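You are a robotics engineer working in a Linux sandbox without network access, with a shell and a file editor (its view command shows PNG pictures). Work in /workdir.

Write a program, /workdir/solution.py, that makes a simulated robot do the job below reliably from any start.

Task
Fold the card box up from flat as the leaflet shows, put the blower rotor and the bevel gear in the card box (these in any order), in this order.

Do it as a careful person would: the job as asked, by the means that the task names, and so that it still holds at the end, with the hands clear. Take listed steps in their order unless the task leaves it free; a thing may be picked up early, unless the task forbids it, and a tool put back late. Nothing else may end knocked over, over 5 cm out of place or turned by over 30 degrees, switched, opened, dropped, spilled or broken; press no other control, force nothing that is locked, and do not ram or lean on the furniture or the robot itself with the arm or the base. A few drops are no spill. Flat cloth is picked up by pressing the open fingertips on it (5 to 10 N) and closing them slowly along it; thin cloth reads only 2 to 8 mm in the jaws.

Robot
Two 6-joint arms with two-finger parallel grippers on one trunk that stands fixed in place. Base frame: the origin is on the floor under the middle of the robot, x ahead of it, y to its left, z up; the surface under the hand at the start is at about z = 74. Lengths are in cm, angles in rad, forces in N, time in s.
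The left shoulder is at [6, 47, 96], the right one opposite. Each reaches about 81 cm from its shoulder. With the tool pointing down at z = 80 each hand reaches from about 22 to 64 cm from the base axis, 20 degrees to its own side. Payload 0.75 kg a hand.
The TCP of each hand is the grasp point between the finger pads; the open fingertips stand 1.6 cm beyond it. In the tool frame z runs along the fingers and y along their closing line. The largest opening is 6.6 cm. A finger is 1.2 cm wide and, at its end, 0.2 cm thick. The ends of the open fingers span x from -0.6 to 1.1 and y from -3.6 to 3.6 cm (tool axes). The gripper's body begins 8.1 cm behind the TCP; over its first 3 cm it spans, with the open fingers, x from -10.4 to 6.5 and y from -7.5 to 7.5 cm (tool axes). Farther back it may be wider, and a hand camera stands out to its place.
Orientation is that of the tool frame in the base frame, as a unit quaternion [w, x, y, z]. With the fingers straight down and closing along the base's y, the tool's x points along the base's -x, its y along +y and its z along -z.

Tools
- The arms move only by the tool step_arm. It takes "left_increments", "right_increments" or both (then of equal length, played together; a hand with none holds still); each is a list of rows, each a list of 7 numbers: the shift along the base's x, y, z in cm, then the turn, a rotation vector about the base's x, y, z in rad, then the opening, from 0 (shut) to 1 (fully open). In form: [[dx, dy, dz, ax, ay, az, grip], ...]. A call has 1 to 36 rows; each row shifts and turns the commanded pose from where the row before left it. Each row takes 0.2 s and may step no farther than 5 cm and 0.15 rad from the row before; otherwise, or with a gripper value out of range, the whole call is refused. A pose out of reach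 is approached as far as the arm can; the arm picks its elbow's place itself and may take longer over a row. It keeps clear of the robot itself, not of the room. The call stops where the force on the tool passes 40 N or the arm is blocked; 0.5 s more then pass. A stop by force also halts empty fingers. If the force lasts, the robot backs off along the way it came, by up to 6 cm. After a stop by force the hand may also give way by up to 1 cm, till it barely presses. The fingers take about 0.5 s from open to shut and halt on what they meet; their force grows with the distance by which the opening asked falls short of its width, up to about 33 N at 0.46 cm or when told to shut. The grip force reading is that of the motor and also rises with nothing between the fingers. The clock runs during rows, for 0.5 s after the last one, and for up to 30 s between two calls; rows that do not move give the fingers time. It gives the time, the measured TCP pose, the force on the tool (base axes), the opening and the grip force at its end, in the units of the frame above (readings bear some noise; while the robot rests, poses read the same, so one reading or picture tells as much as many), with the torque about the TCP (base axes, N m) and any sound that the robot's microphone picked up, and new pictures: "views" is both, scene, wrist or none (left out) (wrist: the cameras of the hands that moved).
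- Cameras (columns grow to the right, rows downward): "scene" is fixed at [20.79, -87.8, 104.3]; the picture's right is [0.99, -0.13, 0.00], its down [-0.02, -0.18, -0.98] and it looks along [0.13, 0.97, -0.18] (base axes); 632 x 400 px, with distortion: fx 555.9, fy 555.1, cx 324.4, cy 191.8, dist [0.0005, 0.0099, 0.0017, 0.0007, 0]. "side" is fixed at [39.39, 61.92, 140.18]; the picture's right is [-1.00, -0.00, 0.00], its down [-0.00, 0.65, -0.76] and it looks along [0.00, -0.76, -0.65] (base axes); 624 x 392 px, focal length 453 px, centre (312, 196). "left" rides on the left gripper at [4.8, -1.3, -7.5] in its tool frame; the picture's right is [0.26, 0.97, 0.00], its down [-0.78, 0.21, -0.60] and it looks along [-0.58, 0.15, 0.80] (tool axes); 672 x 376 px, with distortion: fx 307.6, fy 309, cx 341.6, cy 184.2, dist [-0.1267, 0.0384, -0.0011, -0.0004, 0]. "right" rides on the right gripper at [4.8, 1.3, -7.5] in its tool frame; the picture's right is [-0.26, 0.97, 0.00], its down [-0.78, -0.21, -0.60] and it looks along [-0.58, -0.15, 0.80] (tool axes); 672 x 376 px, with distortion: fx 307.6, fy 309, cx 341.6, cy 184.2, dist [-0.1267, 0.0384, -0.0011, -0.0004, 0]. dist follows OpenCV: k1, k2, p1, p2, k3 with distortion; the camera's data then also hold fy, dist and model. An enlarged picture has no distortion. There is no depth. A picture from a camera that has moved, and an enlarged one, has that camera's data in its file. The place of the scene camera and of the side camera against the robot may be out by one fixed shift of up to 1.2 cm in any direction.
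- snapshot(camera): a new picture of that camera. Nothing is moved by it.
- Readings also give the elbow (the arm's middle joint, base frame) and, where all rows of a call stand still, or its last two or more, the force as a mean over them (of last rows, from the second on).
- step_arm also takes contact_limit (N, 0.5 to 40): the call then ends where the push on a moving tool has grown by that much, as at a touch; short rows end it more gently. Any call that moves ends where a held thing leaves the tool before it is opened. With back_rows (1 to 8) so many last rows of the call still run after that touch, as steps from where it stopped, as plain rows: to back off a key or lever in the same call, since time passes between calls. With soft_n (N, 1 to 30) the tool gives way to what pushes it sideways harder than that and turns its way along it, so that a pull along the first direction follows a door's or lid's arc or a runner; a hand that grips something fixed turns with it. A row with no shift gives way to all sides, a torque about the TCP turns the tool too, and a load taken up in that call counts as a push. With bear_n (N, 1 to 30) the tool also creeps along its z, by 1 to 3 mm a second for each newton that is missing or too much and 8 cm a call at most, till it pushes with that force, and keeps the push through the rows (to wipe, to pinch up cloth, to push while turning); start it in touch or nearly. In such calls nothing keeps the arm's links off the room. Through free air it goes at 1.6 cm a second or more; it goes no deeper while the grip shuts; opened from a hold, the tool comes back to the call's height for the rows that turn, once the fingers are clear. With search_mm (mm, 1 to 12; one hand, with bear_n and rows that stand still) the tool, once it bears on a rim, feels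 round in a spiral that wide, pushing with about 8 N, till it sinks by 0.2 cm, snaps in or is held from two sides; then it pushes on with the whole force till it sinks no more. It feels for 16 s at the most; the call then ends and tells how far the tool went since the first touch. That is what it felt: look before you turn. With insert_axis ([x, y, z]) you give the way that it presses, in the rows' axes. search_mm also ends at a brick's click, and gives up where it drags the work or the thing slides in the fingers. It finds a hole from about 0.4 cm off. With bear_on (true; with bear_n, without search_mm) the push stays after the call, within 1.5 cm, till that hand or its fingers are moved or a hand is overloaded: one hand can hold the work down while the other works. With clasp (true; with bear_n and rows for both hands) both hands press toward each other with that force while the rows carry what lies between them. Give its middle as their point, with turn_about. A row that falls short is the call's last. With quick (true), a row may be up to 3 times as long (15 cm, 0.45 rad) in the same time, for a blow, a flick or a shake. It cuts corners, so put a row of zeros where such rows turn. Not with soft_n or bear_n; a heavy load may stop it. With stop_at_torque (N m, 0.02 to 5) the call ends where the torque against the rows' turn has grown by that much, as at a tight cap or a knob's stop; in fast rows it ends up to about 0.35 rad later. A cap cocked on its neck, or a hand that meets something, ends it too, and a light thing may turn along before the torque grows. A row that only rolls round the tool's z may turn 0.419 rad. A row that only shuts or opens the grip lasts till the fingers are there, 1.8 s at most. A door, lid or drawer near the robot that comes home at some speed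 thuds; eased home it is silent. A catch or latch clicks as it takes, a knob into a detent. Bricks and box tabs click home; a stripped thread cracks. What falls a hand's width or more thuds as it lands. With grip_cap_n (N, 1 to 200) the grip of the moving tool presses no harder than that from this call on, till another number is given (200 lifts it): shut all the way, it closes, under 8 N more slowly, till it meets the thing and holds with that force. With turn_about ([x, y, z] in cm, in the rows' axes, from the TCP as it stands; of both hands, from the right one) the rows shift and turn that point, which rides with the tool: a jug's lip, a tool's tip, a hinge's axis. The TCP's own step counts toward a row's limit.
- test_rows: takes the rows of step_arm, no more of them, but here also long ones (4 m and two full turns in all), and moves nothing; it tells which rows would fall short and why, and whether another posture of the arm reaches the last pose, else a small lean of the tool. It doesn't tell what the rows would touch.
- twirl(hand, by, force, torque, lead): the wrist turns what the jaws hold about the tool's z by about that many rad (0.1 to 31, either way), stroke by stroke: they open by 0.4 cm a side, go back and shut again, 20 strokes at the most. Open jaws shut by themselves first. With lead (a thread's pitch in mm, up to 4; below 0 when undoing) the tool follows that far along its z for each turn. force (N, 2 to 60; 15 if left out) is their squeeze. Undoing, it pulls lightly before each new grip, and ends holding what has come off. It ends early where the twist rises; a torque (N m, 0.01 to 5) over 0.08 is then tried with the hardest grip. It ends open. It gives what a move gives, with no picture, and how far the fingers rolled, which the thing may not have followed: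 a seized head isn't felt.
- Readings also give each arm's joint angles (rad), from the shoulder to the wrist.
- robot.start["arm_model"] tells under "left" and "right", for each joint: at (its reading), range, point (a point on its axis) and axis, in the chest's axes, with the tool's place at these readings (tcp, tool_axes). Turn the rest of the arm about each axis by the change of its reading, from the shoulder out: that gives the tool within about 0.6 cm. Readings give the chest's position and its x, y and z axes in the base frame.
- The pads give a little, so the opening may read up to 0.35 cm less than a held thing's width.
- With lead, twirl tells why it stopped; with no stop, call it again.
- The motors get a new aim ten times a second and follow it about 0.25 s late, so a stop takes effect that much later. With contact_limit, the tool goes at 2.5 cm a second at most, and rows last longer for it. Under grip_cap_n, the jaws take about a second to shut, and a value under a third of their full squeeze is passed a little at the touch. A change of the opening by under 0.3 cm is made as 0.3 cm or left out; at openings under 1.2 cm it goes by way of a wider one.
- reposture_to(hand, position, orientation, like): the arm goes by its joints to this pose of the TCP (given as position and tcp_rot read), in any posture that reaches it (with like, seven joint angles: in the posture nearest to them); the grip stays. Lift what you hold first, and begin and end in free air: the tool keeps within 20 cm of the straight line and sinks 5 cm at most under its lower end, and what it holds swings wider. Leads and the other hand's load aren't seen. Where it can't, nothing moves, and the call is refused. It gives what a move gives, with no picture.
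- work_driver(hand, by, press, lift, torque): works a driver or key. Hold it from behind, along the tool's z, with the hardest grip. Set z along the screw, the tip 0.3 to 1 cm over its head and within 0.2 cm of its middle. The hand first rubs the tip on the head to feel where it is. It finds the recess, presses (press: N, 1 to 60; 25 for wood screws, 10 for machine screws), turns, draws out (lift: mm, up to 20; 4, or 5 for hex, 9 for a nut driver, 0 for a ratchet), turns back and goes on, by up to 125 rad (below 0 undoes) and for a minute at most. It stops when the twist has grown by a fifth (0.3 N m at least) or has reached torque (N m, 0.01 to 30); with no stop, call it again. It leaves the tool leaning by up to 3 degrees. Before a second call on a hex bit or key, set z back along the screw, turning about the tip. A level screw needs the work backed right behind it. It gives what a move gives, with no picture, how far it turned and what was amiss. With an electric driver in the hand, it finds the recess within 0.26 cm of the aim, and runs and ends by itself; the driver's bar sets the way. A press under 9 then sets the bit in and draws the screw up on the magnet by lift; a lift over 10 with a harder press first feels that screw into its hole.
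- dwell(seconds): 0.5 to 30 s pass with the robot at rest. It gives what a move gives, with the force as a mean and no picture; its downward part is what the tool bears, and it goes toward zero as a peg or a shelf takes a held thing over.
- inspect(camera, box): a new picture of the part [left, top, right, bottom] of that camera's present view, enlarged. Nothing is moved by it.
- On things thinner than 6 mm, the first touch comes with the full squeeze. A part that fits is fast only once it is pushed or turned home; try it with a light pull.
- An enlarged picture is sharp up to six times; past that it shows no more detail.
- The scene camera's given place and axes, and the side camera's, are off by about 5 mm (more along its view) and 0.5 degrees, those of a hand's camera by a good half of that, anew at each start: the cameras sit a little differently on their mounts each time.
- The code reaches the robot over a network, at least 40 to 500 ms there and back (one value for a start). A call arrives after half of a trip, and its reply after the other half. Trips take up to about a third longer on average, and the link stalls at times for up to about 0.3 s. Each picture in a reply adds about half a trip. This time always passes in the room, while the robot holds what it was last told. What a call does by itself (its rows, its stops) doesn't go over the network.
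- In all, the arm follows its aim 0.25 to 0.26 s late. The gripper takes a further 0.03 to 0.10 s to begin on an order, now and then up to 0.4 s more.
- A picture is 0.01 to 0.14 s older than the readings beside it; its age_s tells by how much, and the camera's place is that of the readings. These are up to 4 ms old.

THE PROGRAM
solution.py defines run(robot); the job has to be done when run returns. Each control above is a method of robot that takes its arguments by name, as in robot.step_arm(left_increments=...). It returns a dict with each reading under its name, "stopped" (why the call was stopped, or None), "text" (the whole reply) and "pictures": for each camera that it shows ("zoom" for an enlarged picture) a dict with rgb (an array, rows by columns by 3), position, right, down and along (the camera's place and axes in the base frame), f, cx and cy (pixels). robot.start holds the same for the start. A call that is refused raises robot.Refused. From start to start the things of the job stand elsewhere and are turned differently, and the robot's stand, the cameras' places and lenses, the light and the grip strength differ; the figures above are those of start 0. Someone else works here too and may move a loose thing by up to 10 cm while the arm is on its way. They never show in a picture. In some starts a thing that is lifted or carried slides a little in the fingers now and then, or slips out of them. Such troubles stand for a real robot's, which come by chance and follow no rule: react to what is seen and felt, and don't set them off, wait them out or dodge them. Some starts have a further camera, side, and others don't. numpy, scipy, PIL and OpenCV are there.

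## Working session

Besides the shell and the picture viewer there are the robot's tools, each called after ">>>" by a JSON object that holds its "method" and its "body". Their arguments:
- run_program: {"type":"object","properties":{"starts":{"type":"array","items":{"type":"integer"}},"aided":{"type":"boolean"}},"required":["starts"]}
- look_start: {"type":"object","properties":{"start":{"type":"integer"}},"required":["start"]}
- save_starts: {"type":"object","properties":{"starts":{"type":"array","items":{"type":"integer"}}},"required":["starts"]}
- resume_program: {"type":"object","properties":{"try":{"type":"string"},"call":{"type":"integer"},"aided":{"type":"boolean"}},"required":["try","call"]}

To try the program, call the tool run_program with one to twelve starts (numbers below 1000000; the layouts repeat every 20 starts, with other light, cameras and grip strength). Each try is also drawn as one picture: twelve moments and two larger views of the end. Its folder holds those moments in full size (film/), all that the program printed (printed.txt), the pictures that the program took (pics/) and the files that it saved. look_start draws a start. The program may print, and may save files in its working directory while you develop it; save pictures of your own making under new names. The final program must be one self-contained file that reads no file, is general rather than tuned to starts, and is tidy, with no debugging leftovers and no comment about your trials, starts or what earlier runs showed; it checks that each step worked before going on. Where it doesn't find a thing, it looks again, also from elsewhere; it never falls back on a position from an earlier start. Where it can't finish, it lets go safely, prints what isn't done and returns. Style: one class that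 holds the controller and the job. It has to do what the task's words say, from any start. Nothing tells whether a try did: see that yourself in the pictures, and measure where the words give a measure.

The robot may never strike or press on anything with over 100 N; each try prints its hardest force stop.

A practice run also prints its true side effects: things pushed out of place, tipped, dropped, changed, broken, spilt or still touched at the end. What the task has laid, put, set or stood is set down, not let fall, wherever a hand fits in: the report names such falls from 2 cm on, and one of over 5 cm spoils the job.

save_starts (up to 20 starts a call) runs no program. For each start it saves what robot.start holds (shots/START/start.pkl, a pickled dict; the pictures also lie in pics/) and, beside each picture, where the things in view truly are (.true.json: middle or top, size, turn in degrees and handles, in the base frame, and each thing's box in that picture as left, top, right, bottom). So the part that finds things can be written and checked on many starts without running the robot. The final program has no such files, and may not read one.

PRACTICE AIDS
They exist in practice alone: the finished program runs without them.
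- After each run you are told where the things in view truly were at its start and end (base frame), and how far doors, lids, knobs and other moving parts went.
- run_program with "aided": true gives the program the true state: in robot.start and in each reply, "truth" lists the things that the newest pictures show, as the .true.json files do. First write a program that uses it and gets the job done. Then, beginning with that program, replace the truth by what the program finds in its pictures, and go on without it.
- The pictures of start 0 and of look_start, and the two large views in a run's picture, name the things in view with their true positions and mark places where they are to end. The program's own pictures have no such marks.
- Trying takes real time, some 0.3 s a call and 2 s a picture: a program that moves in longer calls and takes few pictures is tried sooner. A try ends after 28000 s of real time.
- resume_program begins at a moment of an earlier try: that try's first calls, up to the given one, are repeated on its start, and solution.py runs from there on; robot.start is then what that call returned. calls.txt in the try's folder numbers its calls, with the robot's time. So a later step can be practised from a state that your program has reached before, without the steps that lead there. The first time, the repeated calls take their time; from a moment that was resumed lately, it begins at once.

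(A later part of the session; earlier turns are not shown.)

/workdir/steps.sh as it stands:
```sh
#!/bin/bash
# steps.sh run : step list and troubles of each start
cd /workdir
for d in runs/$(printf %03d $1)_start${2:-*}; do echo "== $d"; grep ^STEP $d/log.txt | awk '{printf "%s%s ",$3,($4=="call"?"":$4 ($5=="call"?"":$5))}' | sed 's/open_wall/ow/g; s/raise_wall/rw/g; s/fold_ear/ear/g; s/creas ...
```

>>> {"method": "run_program", "body": {"starts": [20,27,31,37,38,26,25,28,33,34], "aided": true}}

```text
start 20: the program ran to its end; ended at 606 s after 394 calls; force stops 0; side effects: none; picture: runs/087_start20/film.png
truly, at the start (base frame, cm): card box middle [35.4, 0.5, 74.1], turned -54.0 degrees; blower rotor middle [32.0, -25.2, 75.7], turned -102.0 degrees; card box inside top [35.7, 0.7, 74.3], turned -54.0 degrees; bevel gear middle [39.9, -26.9, 75.6], turned -102.0 degrees; folded teal t-shirt middle [57.2, -40.0, 79.2], turned -90.0 degrees; folded teal t-shirt middle [58.3, -40.1, 77.1], turned -89.0 degrees; order tray middle [35.9, -26.0, 74.6], turned -102.0 degrees; folded teal t-shirt middle [57.4, -39.8, 75.0], turned -91.0 degrees; card box back wall middle [43.3, 6.3, 74.1], turned to 0.0 degrees (shut 90.0, open 0.0); card box left outer wall middle [27.1, 11.8, 74.1], turned to 0.0 degrees (shut 90.0, open 0.0); card box left back ear middle [35.2, 17.1, 74.1], turned to 0.0 degrees (shut 90.0, open 0.0); card box right inner wall middle [47.7, -16.4, 74.1], turned to 0.0 degrees (shut 90.0, open 0.0); card box left wall top middle [25.0, 14.6, 74.1], turned to 0.0 degrees (shut 90.0, open 0.0); card box front wall middle [27.5, -5.3, 74.1], turned to 0.0 degrees (shut 90.0, open 0.0); card box right wall top middle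 [45.7, -13.6, 74.1], turned to 0.0 degrees (shut 90.0, open 0.0); card box left front ear middle [19.6, 5.7, 74.1], turned to 0.0 degrees (shut 90.0, open 0.0)
truly, at the end (base frame, cm): card box middle [32.5, 6.0, 74.1], turned -89.0 degrees; blower rotor middle [32.3, 7.6, 75.6], turned -103.0 degrees; card box inside top [32.9, 6.0, 74.3], turned -89.0 degrees; bevel gear middle [32.6, 2.0, 75.5], turned -103.0 degrees; card box left wall top middle [32.4, 16.5, 80.5], turned to 86.6 degrees (shut 90.0, open 0.0); card box left outer wall middle [32.4, 16.9, 77.3], turned to 89.5 degrees (shut 90.0, open 0.0); card box left front ear middle [28.6, 16.5, 77.3], turned to 89.6 degrees (shut 90.0, open 0.0); card box left inner wall middle [32.4, 16.1, 77.4], turned to 92.7 degrees (shut 90.0, open 0.0); card box left back ear middle [36.2, 16.6, 77.3], turned to 89.6 degrees (shut 90.0, open 0.0); order tray middle [34.4, -25.9, 74.6], turned -103.0 degrees; card box right wall top middle [32.6, -4.5, 80.5], turned to 89.1 degrees (shut 90.0, open 0.0); card box front wall middle [25.7, 5.9, 77.3], turned to 87.4 degrees (shut 90.0, open 0.0); card box right outer wall middle [32.6, -4.9, 77.3], turned to 89.5 degrees (shut 90.0, open 0.0); card box right front ear middle [28.8, -4.6, 77.3], turned to 89.6 degrees (shut 90.0, open 0.0); card box back wall middle [39.3, 6.1, 77.3], turned to 87.1 degrees (shut 90.0, open 0.0); card box right inner wall middle [32.6, -4.1, 77.4], turned to 90.2 degrees (shut 90.0, open 0.0)
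truly, parts that move: card box back wall turns from 90 (shut) to 0 (open) degrees: 0 at the start, 0 to 142.9 on the way, 87.1 at the end; card box left outer wall turns from 90 (shut) to 0 (open) degrees: 0 at the start, -0.1 to 90.4 on the way, 89.5 at the end; card box left back ear turns from 90 (shut) to 0 (open) degrees: 0 at the start, -18 to 151.4 on the way, 89.6 at the end; card box right inner wall turns from 90 (shut) to 0 (open) degrees: 0 at the start, 0 to 109.4 on the way, 90.2 at the end; card box left wall top turns from 90 (shut) to 0 (open) degrees: 0 at the start, 0 to 98.9 on the way, 86.6 at the end; card box front wall turns from 90 (shut) to 0 (open) degrees: 0 at the start, 0 to 147.8 on the way, 87.4 at the end; card box right wall top turns from 90 (shut) to 0 (open) degrees: 0 at the start, 0 to 99.3 on the way, 89.1 at the end; card box left front ear turns from 90 (shut) to 0 (open) degrees: 0 at the start, -31.6 to 148.3 on the way, 89.6 at the end
The box is folded and both parts are in it.

start 27: the program ran to its end; ended at 659 s after 413 calls; force stops 1, the hardest at 46 N; side effects: none; picture: runs/087_start27/film.png
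truly, at the start (base frame, cm): card box middle [40.1, 1.0, 74.1], turned -98.0 degrees; blower rotor middle [27.1, -32.9, 75.7], turned -64.0 degrees; card box inside top [40.5, 0.9, 74.3], turned -98.0 degrees; bevel gear middle [34.3, -29.4, 75.6], turned -64.0 degrees; card box front wall middle [30.4, 2.3, 74.1], turned to 0.0 degrees (shut 90.0, open 0.0); card box right front ear middle [28.7, -11.1, 74.1], turned to 0.0 degrees (shut 90.0, open 0.0); order tray middle [30.7, -31.2, 74.6], turned -64.0 degrees; card box left front ear middle [32.4, 15.7, 74.1], turned to 0.0 degrees (shut 90.0, open 0.0); card box right outer wall middle [38.2, -12.9, 74.1], turned to 0.0 degrees (shut 90.0, open 0.0); card box left outer wall middle [42.1, 14.8, 74.1], turned to 0.0 degrees (shut 90.0, open 0.0); card box right wall top middle [37.7, -16.4, 74.1], turned to 0.0 degrees (shut 90.0, open 0.0); card box right inner wall middle [37.2, -19.8, 74.1], turned to 0.0 degrees (shut 90.0, open 0.0); card box back wall middle [49.9, -0.4, 74.1], turned to 0.0 degrees (shut 90.0, open 0.0); card box left wall top middle [42.6, 18.3, 74.1], turned to 0.0 degrees (shut 90.0, open 0.0); folded teal t-shirt middle [57.2, -45.0, 79.2], turned -90.0 degrees; card box right back ear middle [47.9, -13.7, 74.1], turned to 0.0 degrees (shut 90.0, open 0.0)
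truly, at the end (base frame, cm): card box middle [33.2, 43.8, 74.1], turned -91.0 degrees; blower rotor middle [33.4, 43.2, 75.6], turned -145.0 degrees; card box inside top [33.6, 43.8, 74.3], turned -91.0 degrees; bevel gear middle [34.3, -29.4, 75.6], turned -64.0 degrees; order tray middle [30.7, -31.2, 74.6], turned -64.0 degrees; card box right wall top middle [33.1, 33.3, 80.5], turned to 86.7 degrees (shut 90.0, open 0.0); card box right outer wall middle [33.1, 32.9, 77.3], turned to 89.5 degrees (shut 90.0, open 0.0); card box right front ear middle [29.2, 33.3, 77.4], turned to 89.6 degrees (shut 90.0, open 0.0); card box right inner wall middle [33.1, 33.7, 77.4], turned to 92.6 degrees (shut 90.0, open 0.0); card box right back ear middle [36.8, 33.2, 77.2], turned to 89.6 degrees (shut 90.0, open 0.0); folded teal t-shirt middle [57.2, -45.0, 79.2], turned -90.0 degrees; folded teal t-shirt middle [58.3, -45.1, 77.1], turned -89.0 degrees; folded teal t-shirt middle [57.4, -44.8, 75.0], turned -91.0 degrees; box leaflet middle [68.1, -6.8, 87.3], turned -89.0 degrees
truly, parts that move: card box front wall turns from 90 (shut) to 0 (open) degrees: 0 at the start, 0 to 142.6 on the way, 85.9 at the end; card box right front ear turns from 90 (shut) to 0 (open) degrees: 0 at the start, -17.3 to 151.6 on the way, 89.6 at the end; card box left front ear turns from 90 (shut) to 0 (open) degrees: 0 at the start, -17.3 to 152.6 on the way, 89.6 at the end; card box right outer wall turns from 90 (shut) to 0 (open) degrees: 0 at the start, 0 to 90.5 on the way, 89.5 at the end; card box left outer wall turns from 90 (shut) to 0 (open) degrees: 0 at the start, 0 to 90.4 on the way, 89.6 at the end; card box right wall top turns from 90 (shut) to 0 (open) degrees: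 0 at the start, 0 to 98.7 on the way, 86.7 at the end; card box right inner wall turns from 90 (shut) to 0 (open) degrees: 0 at the start, 0 to 108.5 on the way, 92.6 at the end; card box back wall turns from 90 (shut) to 0 (open) degrees: 0 at the start, 0 to 144.6 on the way, 89.3 at the end

start 31: the program ran to its end; ended at 686 s after 383 calls; force stops 0; side effects: none; picture: runs/087_start31/film.png
truly, at the start (base frame, cm): card box middle [40.7, 1.0, 74.1], turned -102.0 degrees; blower rotor middle [32.9, -31.3, 75.7], turned -168.0 degrees; card box inside top [41.1, 1.0, 74.3], turned -102.0 degrees; bevel gear middle [34.6, -39.1, 75.6], turned -168.0 degrees; card box front wall middle [31.1, 3.1, 74.1], turned to 0.0 degrees (shut 90.0, open 0.0); card box right front ear middle [28.4, -10.1, 74.1], turned to 0.0 degrees (shut 90.0, open 0.0); card box right outer wall middle [37.8, -12.6, 74.1], turned to 0.0 degrees (shut 90.0, open 0.0); card box right wall top middle [37.0, -16.1, 74.1], turned to 0.0 degrees (shut 90.0, open 0.0); card box left front ear middle [34.1, 16.3, 74.1], turned to 0.0 degrees (shut 90.0, open 0.0); card box right inner wall middle [36.3, -19.4, 74.1], turned to 0.0 degrees (shut 90.0, open 0.0); card box left outer wall middle [43.7, 14.7, 74.1], turned to 0.0 degrees (shut 90.0, open 0.0); card box back wall middle [50.3, -1.0, 74.1], turned to 0.0 degrees (shut 90.0, open 0.0); card box right back ear middle [47.3, -14.2, 74.1], turned to 0.0 degrees (shut 90.0, open 0.0); order tray middle [33.8, -35.2, 74.6], turned -168.0 degrees; card box left wall top middle [44.4, 18.1, 74.1], turned to 0.0 degrees (shut 90.0, open 0.0); card box left back ear middle [53.0, 12.2, 74.1], turned to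 0.0 degrees (shut 90.0, open 0.0)
truly, at the end (base frame, cm): card box middle [32.3, 6.3, 74.1], turned -90.0 degrees; blower rotor middle [32.3, 8.3, 75.6], turned -166.0 degrees; card box inside top [32.7, 6.3, 74.3], turned -90.0 degrees; bevel gear middle [32.0, 2.8, 75.5], turned -169.0 degrees; card box left wall top middle [32.2, 16.8, 80.5], turned to 88.3 degrees (shut 90.0, open 0.0); card box left outer wall middle [32.2, 17.2, 77.3], turned to 89.5 degrees (shut 90.0, open 0.0); card box left front ear middle [28.4, 16.8, 77.3], turned to 89.6 degrees (shut 90.0, open 0.0); card box left inner wall middle [32.2, 16.4, 77.4], turned to 91.0 degrees (shut 90.0, open 0.0); card box left back ear middle [35.9, 16.8, 77.2], turned to 89.6 degrees (shut 90.0, open 0.0); order tray middle [35.4, -35.2, 74.6], turned -169.0 degrees; card box right wall top middle [32.4, -4.2, 80.5], turned to 87.6 degrees (shut 90.0, open 0.0); card box front wall middle [25.5, 6.3, 77.3], turned to 87.1 degrees (shut 90.0, open 0.0); card box right outer wall middle [32.4, -4.5, 77.3], turned to 89.5 degrees (shut 90.0, open 0.0); card box back wall middle [39.0, 6.3, 77.3], turned to 89.1 degrees (shut 90.0, open 0.0); card box right back ear middle [36.1, -4.2, 77.2], turned to 89.6 degrees (shut 90.0, open 0.0); folded teal t-shirt middle [57.2, -45.0, 79.2], turned -90.0 degrees
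truly, parts that move: card box front wall turns from 90 (shut) to 0 (open) degrees: 0 at the start, 0 to 147 on the way, 87.1 at the end; card box right front ear turns from 90 (shut) to 0 (open) degrees: 0 at the start, -27.9 to 148.5 on the way, 89.6 at the end; card box right outer wall turns from 90 (shut) to 0 (open) degrees: 0 at the start, 0 to 90.4 on the way, 89.5 at the end; card box right wall top turns from 90 (shut) to 0 (open) degrees: 0 at the start, 0 to 99.4 on the way, 87.6 at the end; card box left front ear turns from 90 (shut) to 0 (open) degrees: 0 at the start, -27.9 to 147.1 on the way, 89.6 at the end; card box right inner wall turns from 90 (shut) to 0 (open) degrees: 0 at the start, 0 to 109.1 on the way, 91.8 at the end; card box left outer wall turns from 90 (shut) to 0 (open) degrees: 0 at the start, -0.3 to 90.4 on the way, 89.5 at the end; card box back wall turns from 90 (shut) to 0 (open) degrees: 0 at the start, 0 to 146.2 on the way, 89.1 at the end
The box is folded and both parts are in it.

start 37: the program ran to its end; ended at 79 s after 55 calls; force stops 0; side effects: om box right side is still touched; picture: runs/087_start37/film.png
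truly, at the start (base frame, cm): card box middle [42.1, -2.4, 74.1], turned -83.0 degrees; blower rotor middle [34.5, -32.3, 75.7], turned 45.0 degrees; card box inside top [42.5, -2.3, 74.3], turned -83.0 degrees; bevel gear middle [28.9, -26.6, 75.6], turned 45.0 degrees; card box front wall middle [32.3, -3.6, 74.1], turned to 0.0 degrees (shut 90.0, open 0.0); card box left front ear middle [30.7, 9.7, 74.1], turned to 0.0 degrees (shut 90.0, open 0.0); card box left outer wall middle [40.2, 11.5, 74.1], turned to 0.0 degrees (shut 90.0, open 0.0); card box left wall top middle [39.8, 15.0, 74.1], turned to 0.0 degrees (shut 90.0, open 0.0); card box back wall middle [51.8, -1.1, 74.1], turned to 0.0 degrees (shut 90.0, open 0.0); card box right front ear middle [34.2, -17.0, 74.1], turned to 0.0 degrees (shut 90.0, open 0.0); card box left inner wall middle [39.3, 18.4, 74.1], turned to 0.0 degrees (shut 90.0, open 0.0); card box left back ear middle [49.9, 12.3, 74.1], turned to 0.0 degrees (shut 90.0, open 0.0); card box right outer wall middle [43.9, -16.2, 74.1], turned to 0.0 degrees (shut 90.0, open 0.0); order tray middle [31.7, -29.4, 74.6], turned 45.0 degrees; card box right wall top middle [44.4, -19.7, 74.1], turned to 0.0 degrees (shut 90.0, open 0.0); card box right inner wall middle [44.8, -23.1, 74.1], turned to 0.0 degrees (shut 90.0, open 0.0)
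truly, at the end (base frame, cm): card box middle [35.0, 10.7, 74.2], turned -90.0 degrees; blower rotor middle [34.5, -32.3, 75.7], turned 45.0 degrees; card box inside top [35.4, 10.7, 74.3], turned -90.0 degrees; bevel gear middle [28.9, -26.6, 75.6], turned 45.0 degrees; card box right outer wall middle [35.0, -3.3, 74.1], turned to -0.0 degrees (shut 90.0, open 0.0); card box right wall top middle [35.0, -6.8, 74.1], turned to 0.2 degrees (shut 90.0, open 0.0); card box right inner wall middle [35.0, -10.2, 74.2], turned to 0.0 degrees (shut 90.0, open 0.0); card box right back ear middle [44.7, -2.8, 74.2], turned to 0.0 degrees (shut 90.0, open 0.0); card box right front ear middle [25.3, -2.8, 74.2], turned to 0.0 degrees (shut 90.0, open 0.0); card box back wall middle [44.8, 10.7, 74.2], turned to 0.0 degrees (shut 90.0, open 0.0); card box front wall middle [25.1, 10.7, 74.2], turned to 0.0 degrees (shut 90.0, open 0.0); box leaflet middle [68.6, 3.5, 87.3], turned -95.0 degrees; card box left back ear middle [44.6, 24.2, 74.2], turned to 0.0 degrees (shut 90.0, open 0.0); order tray middle [31.7, -29.4, 74.6], turned 45.0 degrees; card box left outer wall middle [34.9, 24.7, 74.2], turned to -0.0 degrees (shut 90.0, open 0.0); card box left wall top middle [34.9, 28.2, 74.2], turned to 0.1 degrees (shut 90.0, open 0.0)
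truly, parts that move: card box front wall turns from 90 (shut) to 0 (open) degrees: 0 at the start, 0 to 0 on the way, 0 at the end; card box left front ear turns from 90 (shut) to 0 (open) degrees: 0 at the start, 0 to 0 on the way, 0 at the end; card box left outer wall turns from 90 (shut) to 0 (open) degrees: 0 at the start, 0 to 0 on the way, -0 at the end; card box left wall top turns from 90 (shut) to 0 (open) degrees: 0 at the start, 0 to 0.1 on the way, 0.1 at the end; card box back wall turns from 90 (shut) to 0 (open) degrees: 0 at the start, 0 to 0 on the way, 0 at the end; card box right front ear turns from 90 (shut) to 0 (open) degrees: 0 at the start, 0 to 0 on the way, 0 at the end; card box left inner wall turns from 90 (shut) to 0 (open) degrees: 0 at the start, 0 to 0 on the way, -0 at the end; card box left back ear turns from 90 (shut) to 0 (open) degrees: 0 at the start, 0 to 0 on the way, 0 at the end

start 38: the program ran to its end; ended at 105 s after 76 calls; force stops 0; side effects: om box right side is still touched; picture: runs/087_start38/film.png
truly, at the start (base frame, cm): card box middle [36.0, 7.2, 74.1], turned -59.0 degrees; blower rotor middle [32.6, -25.8, 75.7], turned -79.0 degrees; card box inside top [36.4, 7.4, 74.3], turned -59.0 degrees; bevel gear middle [40.4, -24.3, 75.6], turned -79.0 degrees; order tray middle [36.5, -25.1, 74.6], turned -79.0 degrees; card box right front ear middle [34.7, -9.4, 74.1], turned to 0.0 degrees (shut 90.0, open 0.0); card box right inner wall middle [46.8, -10.7, 74.1], turned to 0.0 degrees (shut 90.0, open 0.0); card box right wall top middle [45.0, -7.8, 74.1], turned to 0.0 degrees (shut 90.0, open 0.0); card box front wall middle [27.6, 2.1, 74.1], turned to 0.0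 degrees (shut 90.0, open 0.0); card box right outer wall middle [43.2, -4.8, 74.1], turned to 0.0 degrees (shut 90.0, open 0.0); card box left front ear middle [20.8, 13.8, 74.1], turned to 0.0 degrees (shut 90.0, open 0.0); folded teal t-shirt middle [52.2, -40.0, 79.2], turned -90.0 degrees; card box left outer wall middle [28.8, 19.2, 74.1], turned to 0.0 degrees (shut 90.0, open 0.0); card box left wall top middle [27.0, 22.2, 74.1], turned to 0.0 degrees (shut 90.0, open 0.0); folded teal t-shirt middle [53.3, -40.1, 77.1], turned -89.0 degrees; card box back wall middle [44.4, 12.2, 74.1], turned to 0.0 degrees (shut 90.0, open 0.0)
truly, at the end (base frame, cm): card box middle [33.1, 10.5, 74.2], turned -87.0 degrees; blower rotor middle [32.6, -25.8, 75.7], turned -79.0 degrees; card box inside top [33.5, 10.5, 74.3], turned -87.0 degrees; bevel gear middle [40.4, -24.3, 75.6], turned -79.0 degrees; card box right outer wall middle [33.9, -3.5, 74.1], turned to -0.0 degrees (shut 90.0, open 0.0); card box right wall top middle [34.1, -6.9, 74.1], turned to 0.3 degrees (shut 90.0, open 0.0); card box right inner wall middle [34.3, -10.4, 74.2], turned to -0.0 degrees (shut 90.0, open 0.0); card box right back ear middle [43.3, -2.4, 75.2], turned to 0.0 degrees (shut 90.0, open 0.0); card box right front ear middle [24.2, -3.5, 74.2], turned to 0.1 degrees (shut 90.0, open 0.0); card box back wall middle [42.7, 11.1, 75.2], turned to 19.6 degrees (shut 90.0, open 0.0); card box front wall middle [23.3, 9.9, 74.2], turned to 0.0 degrees (shut 90.0, open 0.0); box leaflet middle [63.7, 3.9, 87.3], turned -85.0 degrees; order tray middle [36.5, -25.1, 74.6], turned -79.0 degrees; card box left back ear middle [41.8, 24.5, 75.2], turned to 0.0 degrees (shut 90.0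, open 0.0); card box left outer wall middle [32.2, 24.5, 74.2], turned to -0.0 degrees (shut 90.0, open 0.0); card box left front ear middle [22.6, 23.4, 74.2], turned to 0.0 degrees (shut 90.0, open 0.0)
truly, parts that move: card box right front ear turns from 90 (shut) to 0 (open) degrees: 0 at the start, 0 to 0.1 on the way, 0.1 at the end; card box right inner wall turns from 90 (shut) to 0 (open) degrees: 0 at the start, 0 to 0 on the way, -0 at the end; card box right wall top turns from 90 (shut) to 0 (open) degrees: 0 at the start, 0 to 0.3 on the way, 0.3 at the end; card box front wall turns from 90 (shut) to 0 (open) degrees: 0 at the start, 0 to 0 on the way, 0 at the end; card box right outer wall turns from 90 (shut) to 0 (open) degrees: 0 at the start, 0 to 0 on the way, -0 at the end; card box left front ear turns from 90 (shut) to 0 (open) degrees: 0 at the start, 0 to 0 on the way, 0 at the end; card box left outer wall turns from 90 (shut) to 0 (open) degrees: 0 at the start, 0 to 0 on the way, -0 at the end; card box left wall top turns from 90 (shut) to 0 (open) degrees: 0 at the start, 0 to 0.4 on the way, 0.4 at the end

start 26: the program ran to its end; ended at 716 s after 464 calls; force stops 0; side effects: none; picture: runs/087_start26/film.png
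truly, at the start (base frame, cm): card box middle [42.0, 9.5, 74.1], turned -93.0 degrees; blower rotor middle [34.2, -25.7, 75.7], turned -148.0 degrees; card box inside top [42.4, 9.5, 74.3], turned -93.0 degrees; bevel gear middle [38.4, -32.5, 75.6], turned -148.0 degrees; card box front wall middle [32.2, 10.1, 74.1], turned to 0.0 degrees (shut 90.0, open 0.0); order tray middle [36.3, -29.1, 74.6], turned -148.0 degrees; card box right front ear middle [31.5, -3.4, 74.1], turned to 0.0 degrees (shut 90.0, open 0.0); card box right inner wall middle [40.8, -11.4, 74.1], turned to 0.0 degrees (shut 90.0, open 0.0); card box right outer wall middle [41.2, -4.5, 74.1], turned to 0.0 degrees (shut 90.0, open 0.0); card box right wall top middle [41.0, -7.9, 74.1], turned to 0.0 degrees (shut 90.0, open 0.0); card box left front ear middle [33.1, 23.5, 74.1], turned to 0.0 degrees (shut 90.0, open 0.0); card box left outer wall middle [42.8, 23.5, 74.1], turned to 0.0 degrees (shut 90.0, open 0.0); card box back wall middle [51.8, 9.0, 74.1], turned to 0.0 degrees (shut 90.0, open 0.0); card box right back ear middle [50.9, -4.5, 74.1], turned to 0.0 degrees (shut 90.0, open 0.0); card box left wall top middle [43.0, 27.0, 74.1], turned to 0.0 degrees (shut 90.0, open 0.0); card box left inner wall middle [43.1, 30.4, 74.1], turned to 0.0 degrees (shut 90.0, open 0.0)
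truly, at the end (base frame, cm): card box middle [33.6, 7.9, 74.1], turned -88.0 degrees; blower rotor middle [33.8, 9.4, 75.6], turned -145.0 degrees; card box inside top [34.0, 8.0, 74.3], turned -88.0 degrees; bevel gear middle [34.0, 4.7, 75.5], turned -141.0 degrees; card box left wall top middle [33.3, 18.5, 80.4], turned to 92.2 degrees (shut 90.0, open 0.0); card box left outer wall middle [33.3, 18.8, 77.3], turned to 89.6 degrees (shut 90.0, open 0.0); card box left front ear middle [29.4, 18.3, 77.4], turned to 89.6 degrees (shut 90.0, open 0.0); card box left inner wall middle [33.3, 18.1, 77.3], turned to 87.1 degrees (shut 90.0, open 0.0); card box left back ear middle [37.0, 18.6, 77.2], turned to 89.6 degrees (shut 90.0, open 0.0); order tray middle [36.4, -29.1, 74.6], turned -148.0 degrees; card box front wall middle [26.8, 7.7, 77.3], turned to 86.2 degrees (shut 90.0, open 0.0); card box right wall top middle [34.0, -2.6, 80.5], turned to 87.8 degrees (shut 90.0, open 0.0); card box back wall middle [40.3, 8.2, 77.3], turned to 89.4 degrees (shut 90.0, open 0.0); card box right front ear middle [30.1, -2.7, 77.4], turned to 89.6 degrees (shut 90.0, open 0.0); card box right outer wall middle [34.0, -2.9, 77.3], turned to 89.5 degrees (shut 90.0, open 0.0); card box right inner wall middle [34.0, -2.2, 77.4], turned to 91.6 degrees (shut 90.0, open 0.0)
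truly, parts that move: card box front wall turns from 90 (shut) to 0 (open) degrees: 0 at the start, 0 to 145.5 on the way, 86.2 at the end; card box right front ear turns from 90 (shut) to 0 (open) degrees: 0 at the start, -25.4 to 145.2 on the way, 89.6 at the end; card box right inner wall turns from 90 (shut) to 0 (open) degrees: 0 at the start, 0 to 109.9 on the way, 91.6 at the end; card box right outer wall turns from 90 (shut) to 0 (open) degrees: 0 at the start, 0 to 90.4 on the way, 89.5 at the end; card box right wall top turns from 90 (shut) to 0 (open) degrees: 0 at the start, 0 to 99.3 on the way, 87.8 at the end; card box left front ear turns from 90 (shut) to 0 (open) degrees: 0 at the start, -25.4 to 154.5 on the way, 89.6 at the end; card box left outer wall turns from 90 (shut) to 0 (open) degrees: 0 at the start, 0 to 90.4 on the way, 89.6 at the end; card box back wall turns from 90 (shut) to 0 (open) degrees: 0 at the start, 0 to 150.5 on the way, 89.4 at the end
The box is folded and both parts are in it.

start 25: the program ran to its end; ended at 676 s after 367 calls; force stops 0; side effects: none; picture: runs/087_start25/film.png
truly, at the start (base frame, cm): card box middle [42.6, 13.8, 74.1], turned -64.0 degrees; blower rotor middle [39.5, -24.9, 75.7], turned -79.0 degrees; card box inside top [43.0, 14.0, 74.3], turned -64.0 degrees; bevel gear middle [47.4, -23.4, 75.6], turned -79.0 degrees; order tray middle [43.5, -24.1, 74.6], turned -79.0 degrees; card box left outer wall middle [36.4, 26.3, 74.1], turned to 0.0 degrees (shut 90.0, open 0.0); card box left front ear middle [28.0, 21.6, 74.1], turned to 0.0 degrees (shut 90.0, open 0.0); card box front wall middle [33.8, 9.4, 74.1], turned to 0.0 degrees (shut 90.0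, open 0.0); card box left wall top middle [34.9, 29.5, 74.1], turned to 0.0 degrees (shut 90.0, open 0.0); card box left back ear middle [45.3, 30.1, 74.1], turned to 0.0 degrees (shut 90.0, open 0.0); card box back wall middle [51.4, 18.1, 74.1], turned to 0.0 degrees (shut 90.0, open 0.0); card box left inner wall middle [33.4, 32.6, 74.1], turned to 0.0 degrees (shut 90.0, open 0.0); card box right front ear middle [39.9, -2.6, 74.1], turned to 0.0 degrees (shut 90.0, open 0.0); card box right inner wall middle [51.8, -5.0, 74.1], turned to 0.0 degrees (shut 90.0, open 0.0); card box right outer wall middle [48.8, 1.2, 74.1], turned to 0.0 degrees (shut 90.0, open 0.0); card box right wall top middle [50.3, -1.9, 74.1], turned to 0.0 degrees (shut 90.0, open 0.0)
truly, at the end (base frame, cm): card box middle [32.7, 6.8, 74.1], turned -89.0 degrees; blower rotor middle [32.6, 8.5, 75.6], turned -79.0 degrees; card box inside top [33.1, 6.8, 74.3], turned -89.0 degrees; bevel gear middle [32.3, 3.1, 75.5], turned -82.0 degrees; card box left wall top middle [32.6, 17.3, 80.4], turned to 92.2 degrees (shut 90.0, open 0.0); card box left outer wall middle [32.6, 17.7, 77.3], turned to 89.5 degrees (shut 90.0, open 0.0); card box left front ear middle [28.7, 17.3, 77.3], turned to 89.6 degrees (shut 90.0, open 0.0); card box left inner wall middle [32.6, 17.0, 77.3], turned to 87.2 degrees (shut 90.0, open 0.0); card box left back ear middle [36.3, 17.4, 77.3], turned to 89.6 degrees (shut 90.0, open 0.0); order tray middle [41.8, -24.1, 74.6], turned -79.0 degrees; card box front wall middle [25.9, 6.7, 77.3], turned to 86.9 degrees (shut 90.0, open 0.0); card box right wall top middle [32.9, -3.7, 80.5], turned to 89.2 degrees (shut 90.0, open 0.0); card box back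 wall middle [39.5, 6.9, 77.3], turned to 88.0 degrees (shut 90.0, open 0.0); card box right outer wall middle [32.9, -4.0, 77.3], turned to 89.5 degrees (shut 90.0, open 0.0); card box right front ear middle [29.0, -3.7, 77.3], turned to 89.6 degrees (shut 90.0, open 0.0); card box right inner wall middle [32.9, -3.3, 77.4], turned to 90.2 degrees (shut 90.0, open 0.0)
truly, parts that move: card box left outer wall turns from 90 (shut) to 0 (open) degrees: 0 at the start, 0 to 90.4 on the way, 89.5 at the end; card box left front ear turns from 90 (shut) to 0 (open) degrees: 0 at the start, -37 to 150.7 on the way, 89.6 at the end; card box front wall turns from 90 (shut) to 0 (open) degrees: 0 at the start, 0 to 149.1 on the way, 86.9 at the end; card box left wall top turns from 90 (shut) to 0 (open) degrees: 0 at the start, 0 to 99.9 on the way, 92.2 at the end; card box left back ear turns from 90 (shut) to 0 (open) degrees: 0 at the start, -27.9 to 151.7 on the way, 89.6 at the end; card box back wall turns from 90 (shut) to 0 (open) degrees: 0 at the start, 0 to 146.5 on the way, 88 at the end; card box left inner wall turns from 90 (shut) to 0 (open) degrees: 0 at the start, 0 to 108.2 on the way, 87.2 at the end; card box right front ear turns from 90 (shut) to 0 (open) degrees: 0 at the start, -37 to 152.9 on the way, 89.6 at the end
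The box is folded and both parts are in it.

start 28: the program ran to its end; ended at 674 s after 376 calls; force stops 0; side effects: none; picture: runs/087_start28/film.png
truly, at the start (base frame, cm): card box middle [28.0, 8.8, 74.1], turned -107.0 degrees; blower rotor middle [26.7, -22.7, 75.7], turned -97.0 degrees; card box inside top [28.3, 8.7, 74.3], turned -107.0 degrees; bevel gear middle [34.6, -23.7, 75.6], turned -97.0 degrees; card box back wall middle [37.4, 6.0, 74.1], turned to 0.0 degrees (shut 90.0, open 0.0); order tray middle [30.7, -23.2, 74.6], turned -97.0 degrees; card box left back ear middle [41.1, 18.9, 74.1], turned to 0.0 degrees (shut 90.0, open 0.0); card box left outer wall middle [32.0, 22.2, 74.1], turned to 0.0 degrees (shut 90.0, open 0.0); card box right back ear middle [33.4, -6.9, 74.1], turned to 0.0 degrees (shut 90.0, open 0.0); card box front wall middle [18.6, 11.6, 74.1], turned to 0.0 degrees (shut 90.0, open 0.0); card box left wall top middle [33.0, 25.5, 74.1], turned to 0.0 degrees (shut 90.0, open 0.0); card box right outer wall middle [23.9, -4.6, 74.1], turned to 0.0 degrees (shut 90.0, open 0.0); card box right inner wall middle [22.0, -11.3, 74.1], turned to 0.0 degrees (shut 90.0, open 0.0); card box right wall top middle [22.9, -8.0, 74.1], turned to 0.0 degrees (shut 90.0, open 0.0); card box left front ear middle [22.6, 24.5, 74.1], turned to 0.0 degrees (shut 90.0, open 0.0); card box left inner wall middle [34.0, 28.8, 74.1], turned to 0.0 degrees (shut 90.0, open 0.0)
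truly, at the end (base frame, cm): card box middle [32.6, 6.6, 74.1], turned -89.0 degrees; blower rotor middle [32.7, 8.4, 75.6], turned 175.0 degrees; card box inside top [33.0, 6.6, 74.3], turned -89.0 degrees; bevel gear middle [32.3, 2.4, 75.5], turned -92.0 degrees; card box left wall top middle [32.4, 17.1, 80.5], turned to 88.2 degrees (shut 90.0, open 0.0); card box left outer wall middle [32.4, 17.4, 77.3], turned to 89.5 degrees (shut 90.0, open 0.0); card box left front ear middle [28.6, 17.0, 77.3], turned to 89.6 degrees (shut 90.0, open 0.0); card box left inner wall middle [32.4, 16.7, 77.4], turned to 91.1 degrees (shut 90.0, open 0.0); card box left back ear middle [36.2, 17.2, 77.3], turned to 89.6 degrees (shut 90.0, open 0.0); order tray middle [29.7, -23.1, 74.6], turned -98.0 degrees; card box right wall top middle [32.9, -4.0, 80.5], turned to 87.8 degrees (shut 90.0, open 0.0); card box front wall middle [25.8, 6.4, 77.3], turned to 86.8 degrees (shut 90.0, open 0.0); card box back wall middle [39.4, 6.7, 77.3], turned to 87.9 degrees (shut 90.0, open 0.0); card box right outer wall middle [32.9, -4.3, 77.3], turned to 89.5 degrees (shut 90.0, open 0.0); card box right inner wall middle [32.9, -3.6, 77.4], turned to 91.6 degrees (shut 90.0, open 0.0); card box right back ear middle [36.6, -3.9, 77.3], turned to 89.6 degrees (shut 90.0, open 0.0)
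truly, parts that move: card box back wall turns from 90 (shut) to 0 (open) degrees: 0 at the start, 0 to 144.3 on the way, 87.9 at the end; card box left back ear turns from 90 (shut) to 0 (open) degrees: 0 at the start, -21.9 to 147.1 on the way, 89.6 at the end; card box left outer wall turns from 90 (shut) to 0 (open) degrees: 0 at the start, -0.1 to 90.4 on the way, 89.5 at the end; card box right back ear turns from 90 (shut) to 0 (open) degrees: 0 at the start, -21.9 to 154.8 on the way, 89.6 at the end; card box front wall turns from 90 (shut) to 0 (open) degrees: 0 at the start, 0 to 145.7 on the way, 86.8 at the end; card box left wall top turns from 90 (shut) to 0 (open) degrees: 0 at the start, 0 to 99.9 on the way, 88.2 at the end; card box right outer wall turns from 90 (shut) to 0 (open) degrees: 0 at the start, 0 to 90.4 on the way, 89.5 at the end; card box right inner wall turns from 90 (shut) to 0 (open) degrees: 0 at the start, 0 to 110.4 on the way, 91.6 at the end
The box is folded and both parts are in it.

start 33: the program ran to its end; ended at 808 s after 440 calls; force stops 1, the hardest at 51 N; side effects: none; picture: runs/087_start33/film.png
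truly, at the start (base frame, cm): card box middle [35.3, 26.6, 74.1], turned -66.0 degrees; blower rotor middle [22.0, -6.6, 75.7], turned -100.0 degrees; card box inside top [35.6, 26.8, 74.3], turned -66.0 degrees; bevel gear middle [29.9, -7.9, 75.6], turned -100.0 degrees; card box left back ear middle [38.6, 42.9, 74.1], turned to 0.0 degrees (shut 90.0, open 0.0); card box left outer wall middle [29.5, 39.4, 74.1], turned to 0.0 degrees (shut 90.0, open 0.0); order tray middle [25.9, -7.3, 74.6], turned -100.0 degrees; card box back wall middle [44.2, 30.6, 74.1], turned to 0.0 degrees (shut 90.0, open 0.0); card box left wall top middle [28.1, 42.6, 74.1], turned to 0.0 degrees (shut 90.0, open 0.0); card box right inner wall middle [43.8, 7.5, 74.1], turned to 0.0 degrees (shut 90.0, open 0.0); card box right front ear middle [31.9, 10.4, 74.1], turned to 0.0 degrees (shut 90.0, open 0.0); card box left inner wall middle [26.7, 45.7, 74.1], turned to 0.0 degrees (shut 90.0, open 0.0); card box right wall top middle [42.4, 10.7, 74.1], turned to 0.0 degrees (shut 90.0, open 0.0); card box right outer wall middle [41.0, 13.9, 74.1], turned to 0.0 degrees (shut 90.0, open 0.0); card box left front ear middle [20.9, 35.0, 74.1], turned to 0.0 degrees (shut 90.0, open 0.0); card box front wall middle [26.3, 22.6, 74.1], turned to 0.0 degrees (shut 90.0, open 0.0)
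truly, at the end (base frame, cm): card box middle [32.6, 9.2, 74.1], turned -87.0 degrees; blower rotor middle [32.9, 11.3, 75.6], turned 171.0 degrees; card box inside top [33.0, 9.2, 74.3], turned -87.0 degrees; bevel gear middle [33.0, 5.0, 75.5], turned 173.0 degrees; card box left wall top middle [32.0, 19.7, 80.5], turned to 83.4 degrees (shut 90.0, open 0.0); card box left outer wall middle [32.0, 20.0, 77.3], turned to 89.6 degrees (shut 90.0, open 0.0); card box left inner wall middle [32.0, 19.3, 77.4], turned to 95.9 degrees (shut 90.0, open 0.0); card box left front ear middle [28.2, 19.4, 77.3], turned to 89.6 degrees (shut 90.0, open 0.0); card box left back ear middle [35.8, 19.9, 77.3], turned to 89.6 degrees (shut 90.0, open 0.0); card box front wall middle [25.8, 8.7, 77.3], turned to 86.9 degrees (shut 90.0, open 0.0); card box back wall middle [39.4, 9.6, 77.3], turned to 87.6 degrees (shut 90.0, open 0.0); folded teal t-shirt middle [52.2, -25.0, 79.2], turned -90.0 degrees; card box right wall top middle [33.2, -1.4, 80.5], turned to 86.8 degrees (shut 90.0, open 0.0); order tray middle [25.7, -7.7, 74.6], turned -98.0 degrees; folded teal t-shirt middle [53.3, -25.1, 77.1], turned -89.0 degrees; folded teal t-shirt middle [52.5, -24.8, 75.0], turned -91.0 degrees
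truly, parts that move: card box left back ear turns from 90 (shut) to 0 (open) degrees: 0 at the start, -23.3 to 145.4 on the way, 89.6 at the end; card box left outer wall turns from 90 (shut) to 0 (open) degrees: 0 at the start, -0.1 to 90.4 on the way, 89.6 at the end; card box back wall turns from 90 (shut) to 0 (open) degrees: 0 at the start, 0 to 144.8 on the way, 87.6 at the end; card box left wall top turns from 90 (shut) to 0 (open) degrees: 0 at the start, 0 to 98.6 on the way, 83.4 at the end; card box right inner wall turns from 90 (shut) to 0 (open) degrees: 0 at the start, 0 to 108.2 on the way, 92.6 at the end; card box right front ear turns from 90 (shut) to 0 (open) degrees: 0 at the start, -26.3 to 154.6 on the way, 89.6 at the end; card box left inner wall turns from 90 (shut) to 0 (open) degrees: 0 at the start, -0.2 to 108.6 on the way, 95.9 at the end; card box right wall top turns from 90 (shut) to 0 (open) degrees: 0 at the start, 0 to 98.5 on the way, 86.8 at the end
The box is folded and both parts are in it.

start 34: the program ran to its end; ended at 666 s after 366 calls; force stops 0; side effects: none; picture: runs/087_start34/film.png
truly, at the start (base frame, cm): card box middle [33.5, 25.0, 74.1], turned -92.0 degrees; blower rotor middle [22.4, -9.6, 75.7], turned 179.0 degrees; card box inside top [33.9, 25.0, 74.3], turned -92.0 degrees; bevel gear middle [22.2, -17.6, 75.6], turned 179.0 degrees; order tray middle [22.3, -13.6, 74.6], turned 179.0 degrees; card box right inner wall middle [32.7, 4.1, 74.1], turned to 0.0 degrees (shut 90.0, open 0.0); card box left back ear middle [43.8, 38.1, 74.1], turned to 0.0 degrees (shut 90.0, open 0.0); card box left outer wall middle [34.1, 39.0, 74.1], turned to 0.0 degrees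 (shut 90.0, open 0.0); card box left wall top middle [34.3, 42.5, 74.1], turned to 0.0 degrees (shut 90.0, open 0.0); card box right wall top middle [32.8, 7.5, 74.1], turned to 0.0 degrees (shut 90.0, open 0.0); card box left inner wall middle [34.4, 45.9, 74.1], turned to 0.0 degrees (shut 90.0, open 0.0); card box right outer wall middle [33.0, 11.0, 74.1], turned to 0.0 degrees (shut 90.0, open 0.0); card box back wall middle [43.4, 24.6, 74.1], turned to 0.0 degrees (shut 90.0, open 0.0); card box right front ear middle [23.3, 11.9, 74.1], turned to 0.0 degrees (shut 90.0, open 0.0); card box left front ear middle [24.4, 38.9, 74.1], turned to 0.0 degrees (shut 90.0, open 0.0); card box right back ear middle [42.7, 11.1, 74.1], turned to 0.0 degrees (shut 90.0, open 0.0)
truly, at the end (base frame, cm): card box middle [32.5, 7.3, 74.1], turned -90.0 degrees; blower rotor middle [32.6, 9.1, 75.6], turned 91.0 degrees; card box inside top [32.9, 7.3, 74.3], turned -90.0 degrees; bevel gear middle [32.7, 3.6, 75.5], turned 90.0 degrees; card box left wall top middle [32.5, 17.9, 80.5], turned to 88.5 degrees (shut 90.0, open 0.0); card box left outer wall middle [32.5, 18.2, 77.3], turned to 89.5 degrees (shut 90.0, open 0.0); card box left front ear middle [28.6, 17.8, 77.3], turned to 89.6 degrees (shut 90.0, open 0.0); card box left inner wall middle [32.5, 17.5, 77.4], turned to 90.8 degrees (shut 90.0, open 0.0); card box left back ear middle [36.3, 17.8, 77.3], turned to 89.6 degrees (shut 90.0, open 0.0); order tray middle [21.9, -14.3, 74.6], turned -180.0 degrees; card box front wall middle [25.6, 7.3, 77.3], turned to 86.8 degrees (shut 90.0, open 0.0); card box right wall top middle [32.5, -3.2, 80.5], turned to 88.0 degrees (shut 90.0, open 0.0); folded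 teal t-shirt middle [52.2, -25.0, 79.2], turned -90.0 degrees; card box back wall middle [39.3, 7.3, 77.3], turned to 87.4 degrees (shut 90.0, open 0.0); card box right outer wall middle [32.5, -3.5, 77.3], turned to 89.5 degrees (shut 90.0, open 0.0); card box right front ear middle [28.6, -3.2, 77.3], turned to 89.6 degrees (shut 90.0, open 0.0)
truly, parts that move: card box right inner wall turns from 90 (shut) to 0 (open) degrees: 0 at the start, 0 to 110 on the way, 91.4 at the end; card box left back ear turns from 90 (shut) to 0 (open) degrees: 0 at the start, -22.8 to 148.8 on the way, 89.6 at the end; card box left outer wall turns from 90 (shut) to 0 (open) degrees: 0 at the start, -0.2 to 90.4 on the way, 89.5 at the end; card box left wall top turns from 90 (shut) to 0 (open) degrees: 0 at the start, 0 to 99.9 on the way, 88.5 at the end; card box right wall top turns from 90 (shut) to 0 (open) degrees: 0 at the start, 0 to 98.6 on the way, 88 at the end; card box left inner wall turns from 90 (shut) to 0 (open) degrees: 0 at the start, -0.1 to 109.4 on the way, 90.8 at the end; card box right outer wall turns from 90 (shut) to 0 (open) degrees: 0 at the start, 0 to 90.4 on the way, 89.5 at the end; card box back wall turns from 90 (shut) to 0 (open) degrees: 0 at the start, 0 to 144.6 on the way, 87.4 at the end
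The box is folded and both parts are in it.
```

```bash
cd /workdir; ./steps.sh 87
```

```text
== runs/087_start20
survey slide survey ow1 rw1 st39.0 ow-1 ow-1 ow-1 rw-1 ear-11 ear11 ear-1-1 ear1-1 sq-1 cf-1 rf-1 cf1 rf1 pickrotor placerotor pickgear placegear 
== runs/087_start25
survey slide survey ow1 rw1 st39.0 ow-1 ow-1 rw-1 ear-11 ear11 ear-1-1 ear1-1 sq-1 cf-1 rf-1 cf1 rf1 pickrotor placerotor pickgear placegear 
== runs/087_start26
survey slide survey ow1 ow1 rw1 slide survey ow1 rw1 ow1 rw1 st39.0 ow-1 rw-1 ear-11 ear11 ear-1-1 ear1-1 sq-1 cf-1 rf-1 cf1 rf1 pickrotor placerotor pickgear placegear 
== runs/087_start27
survey slide survey ow1 rw1 st39.0 ow-1 ow-1 rw-1 ear-11 ear11 ear-1-1 ear1-1 sq-1 cf-1 rf-1 cf1 rf1 pickrotor placerotor survey st32.5 pickrotor survey st32.5 pickrotor survey survey st32.5 survey survey st32.5 survey 
FAILED RuntimeError('the blower rotor is not in the box') ['place_part:1253'] F86 B88 rf90 lf90 rb90 lb90 Ro90 Rt87 Ri93 Lo90 Lt87 Li93 box[31.9  6.4  0. ] t0
FAILED RuntimeError('the work lies out of reach') ['pick_part:1208', 'part_tool:1201', 'first_reachable:591'] F86 B89 rf90 lf90 rb90 lb90 Ro90 Rt87 Ri93 Lo90 Lt86 Li93 box[33.3 26.3  0. ] t0
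  # ['stops so far: 1, the hardest at 46 N', 'stopped in row 6 (left hand): the force on the tool passed its limit at 46 N (the readings are from after the stop); the commanded pose is now the measured one']
FAILED RuntimeError('a move was stopped') ['pick_part:1207', 'withdraw:689', 'travel:683', 'move:646'] F86 B89 rf90 lf90 rb90 lb90 Ro90 Rt87 Ri93 Lo90 Lt86 Li93 box[33.2 43.8 -1. ] t0
FAILED RuntimeError('the box does not look as it should') ['survey:780', 'adopt:719'] F86 B89 rf90 lf90 rb90 lb90 Ro90 Rt87 Ri93 Lo90 Lt86 Li93 box[33.2 43.8 -1. ] t0
  # ['right hand out of reach, approached as far as the arm can: row 10 (row 10: the arm would meet the other arm; short by 0.9 cm and 0.017 rad)']
  # ['right hand out of reach, approached as far as the arm can: row 1 (row 1: the arm would meet the other arm; short by 1.5 cm and 0.105 rad)']
FAILED RuntimeError('a pose was out of reach') ['straighten:905', 'pinch_wall:880', 'withdraw:689', 'travel:683', 'move:651'] F86 B89 rf90 lf90 rb90 lb90 Ro90 Rt87 Ri93 Lo90 Lt86 Li93 box[33.2 43.8 -1. ] t0
FAILED RuntimeError('the blower rotor is not in sight') ['survey:794'] F86 B89 rf90 lf90 rb90 lb90 Ro90 Rt87 Ri93 Lo90 Lt86 Li93 box[33.2 43.8 -1. ] t0
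  # ['right hand out of reach, approached as far as the arm can: row 10 (row 10: the arm is stretched; short by 3.0 cm and 0.017 rad)']
FAILED RuntimeError('a pose was out of reach') ['straighten:905', 'pinch_wall:880', 'withdraw:689', 'travel:683', 'move:651'] F86 B89 rf90 lf90 rb90 lb90 Ro90 Rt87 Ri93 Lo90 Lt86 Li93 box[33.2 43.8 -1. ] t0
FAILED RuntimeError('the box does not look as it should') ['survey:780', 'adopt:719'] F86 B89 rf90 lf90 rb90 lb90 Ro90 Rt87 Ri93 Lo90 Lt86 Li93 box[33.2 43.8 -1. ] t0
stop
== runs/087_start28
survey slide survey ow1 rw1 st39.0 ow-1 ow-1 rw-1 ear-11 ear11 ear-1-1 ear1-1 sq-1 cf-1 rf-1 cf1 rf1 pickrotor placerotor pickgear placegear 
== runs/087_start31
survey slide survey ow1 rw1 st39.0 ow-1 ow-1 rw-1 ear-11 ear11 ear-1-1 ear1-1 ear1-1 sq-1 cf-1 rf-1 cf1 rf1 pickrotor placerotor pickgear placegear 
== runs/087_start33
survey slide survey slide survey ow1 slide survey rw1 st39.0 ow-1 ow-1 rw-1 survey ear-11 ear11 ear-1-1 ear1-1 sq-1 cf-1 rf-1 cf1 rf1 pickrotor placerotor pickgear placegear 
  # ['stops so far: 1, the hardest at 51 N', 'stopped in row 3 (left hand): the force on the tool passed its limit at 51 N (the readings are from after the stop); the commanded pose is now the measured one']
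FAILED RuntimeError('a move was stopped') ['slide_blank:868', 'move:646'] Lt1 box[35.1 26.1 23. ] t0
FAILED RuntimeError('the box does not look as it should') ['raise_wall:986', 'look:727', 'adopt:719'] F87 B86 rf-12 lf-12 rb-10 lb-10 box[40.1 19.7 -1. ] t0
== runs/087_start34
survey slide survey ow1 rw1 st39.0 ow-1 ow-1 rw-1 ear-11 ear11 ear-1-1 ear1-1 sq-1 cf-1 rf-1 cf1 rf1 pickrotor placerotor pickgear placegear 
== runs/087_start37
survey slide survey ow1 survey survey survey survey survey survey survey 
  # ['left hand out of reach, approached as far as the arm can: row 1 (row 1: joint 2 at its end (1 is at the shoulder); short by 1.0 cm and 0.017 rad)']
FAILED RuntimeError('a pose was out of reach') ['open_wall:929', 'settle:673', 'go:654', 'move:651']  box[35.  10.7  0. ] t0
  # ['left hand out of reach, approached as far as the arm can: row 6 (row 6: joint 2 at its end (1 is at the shoulder); short by 1.1 cm and 0.0 rad)']
FAILED RuntimeError('a pose was out of reach') ['survey:770', 'clear_hands:756', 'move:651']  box[35.  10.7  0. ] t0
  # ['left hand out of reach, approached as far as the arm can: row 1 (row 1: the arm is stretched; short by 0.9 cm and 0.017 rad)']
FAILED RuntimeError('a pose was out of reach') ['survey:770', 'clear_hands:756', 'move:651']  box[35.  10.7  0. ] t0
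  # ['left hand out of reach, approached as far as the arm can: row 4 (row 4: joint 2 at its end (1 is at the shoulder); short by 2.9 cm and 0.0 rad)']
FAILED RuntimeError('a pose was out of reach') ['survey:770', 'clear_hands:756', 'move:651']  box[35.  10.7  0. ] t0
  # ['left hand out of reach, approached as far as the arm can: row 1 (row 1: the arm is stretched; short by 0.6 cm and 0.017 rad)']
FAILED RuntimeError('a pose was out of reach') ['survey:770', 'clear_hands:756', 'move:651']  box[35.  10.7  0. ] t0
  # ['left hand out of reach, approached as far as the arm can: row 2 (row 2: joint 2 at its end (1 is at the shoulder); short by 1.5 cm and 0.017 rad)']
FAILED RuntimeError('a pose was out of reach') ['survey:770', 'clear_hands:756', 'move:651']  box[35.  10.7  0. ] t0
  # ['left hand out of reach, approached as far as the arm can: row 1 (row 1: joint 2 at its end (1 is at the shoulder); short by 0.8 cm and 0.017 rad)']
FAILED RuntimeError('a pose was out of reach') ['survey:770', 'clear_hands:756', 'move:651']  box[35.  10.7  0. ] t0
  # ['left hand out of reach, approached as far as the arm can: row 1 (row 1: joint 2 at its end (1 is at the shoulder); short by 0.5 cm and 0.0 rad)']
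FAILED RuntimeError('a pose was out of reach') ['survey:770', 'clear_hands:756', 'move:651']  box[35.  10.7  0. ] t0
stop
== runs/087_start38
survey slide survey ow1 rw1 survey survey survey survey survey survey survey 
  # ['left hand out of reach, approached as far as the arm can: row 3 (row 3: joint 2 at its end (1 is at the shoulder); short by 0.4 cm and 0.0 rad)']
FAILED RuntimeError('a pose was out of reach') ['raise_wall:951', 'hold:843', 'withdraw:689', 'travel:683', 'move:651'] B20 box[33.1 10.5  3. ] t0
  # ['left hand out of reach, approached as far as the arm can: row 1 (row 1: joint 2 at its end (1 is at the shoulder); short by 0.6 cm and 0.0 rad)']
FAILED RuntimeError('a pose was out of reach') ['survey:770', 'clear_hands:756', 'move:651'] B20 box[33.1 10.5  3. ] t0
  # ['left hand out of reach, approached as far as the arm can: row 1 (row 1: joint 2 at its end (1 is at the shoulder); short by 0.6 cm and 0.017 rad)']
FAILED RuntimeError('a pose was out of reach') ['survey:770', 'clear_hands:756', 'move:651'] B20 box[33.1 10.5  3. ] t0
  # ['left hand out of reach, approached as far as the arm can: row 4 (row 4: the arm is stretched; short by 2.1 cm and 0.0 rad)']
FAILED RuntimeError('a pose was out of reach') ['survey:770', 'clear_hands:756', 'move:651'] B20 box[33.1 10.5  3. ] t0
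  # ['left hand out of reach, approached as far as the arm can: row 2 (row 2: the arm is stretched; short by 1.1 cm and 0.017 rad)']
FAILED RuntimeError('a pose was out of reach') ['survey:770', 'clear_hands:756', 'move:651'] B20 box[33.1 10.5  3. ] t0
  # ['left hand out of reach, approached as far as the arm can: row 1 (row 1: the arm is stretched; short by 0.3 cm and 0.0 rad)']
FAILED RuntimeError('a pose was out of reach') ['survey:770', 'clear_hands:756', 'move:651'] B20 box[33.1 10.5  3. ] t0
  # ['left hand out of reach, approached as far as the arm can: row 1 (row 1: the arm is stretched; short by 0.4 cm and 0.0 rad)']
FAILED RuntimeError('a pose was out of reach') ['survey:770', 'clear_hands:756', 'move:651'] B20 box[33.1 10.5  3. ] t0
  # ['left hand out of reach, approached as far as the arm can: row 4 (row 4: the arm is stretched; short by 1.2 cm and 0.0 rad)']
FAILED RuntimeError('a pose was out of reach') ['survey:770', 'clear_hands:756', 'move:651'] B20 box[33.1 10.5  3. ] t0
stop
```

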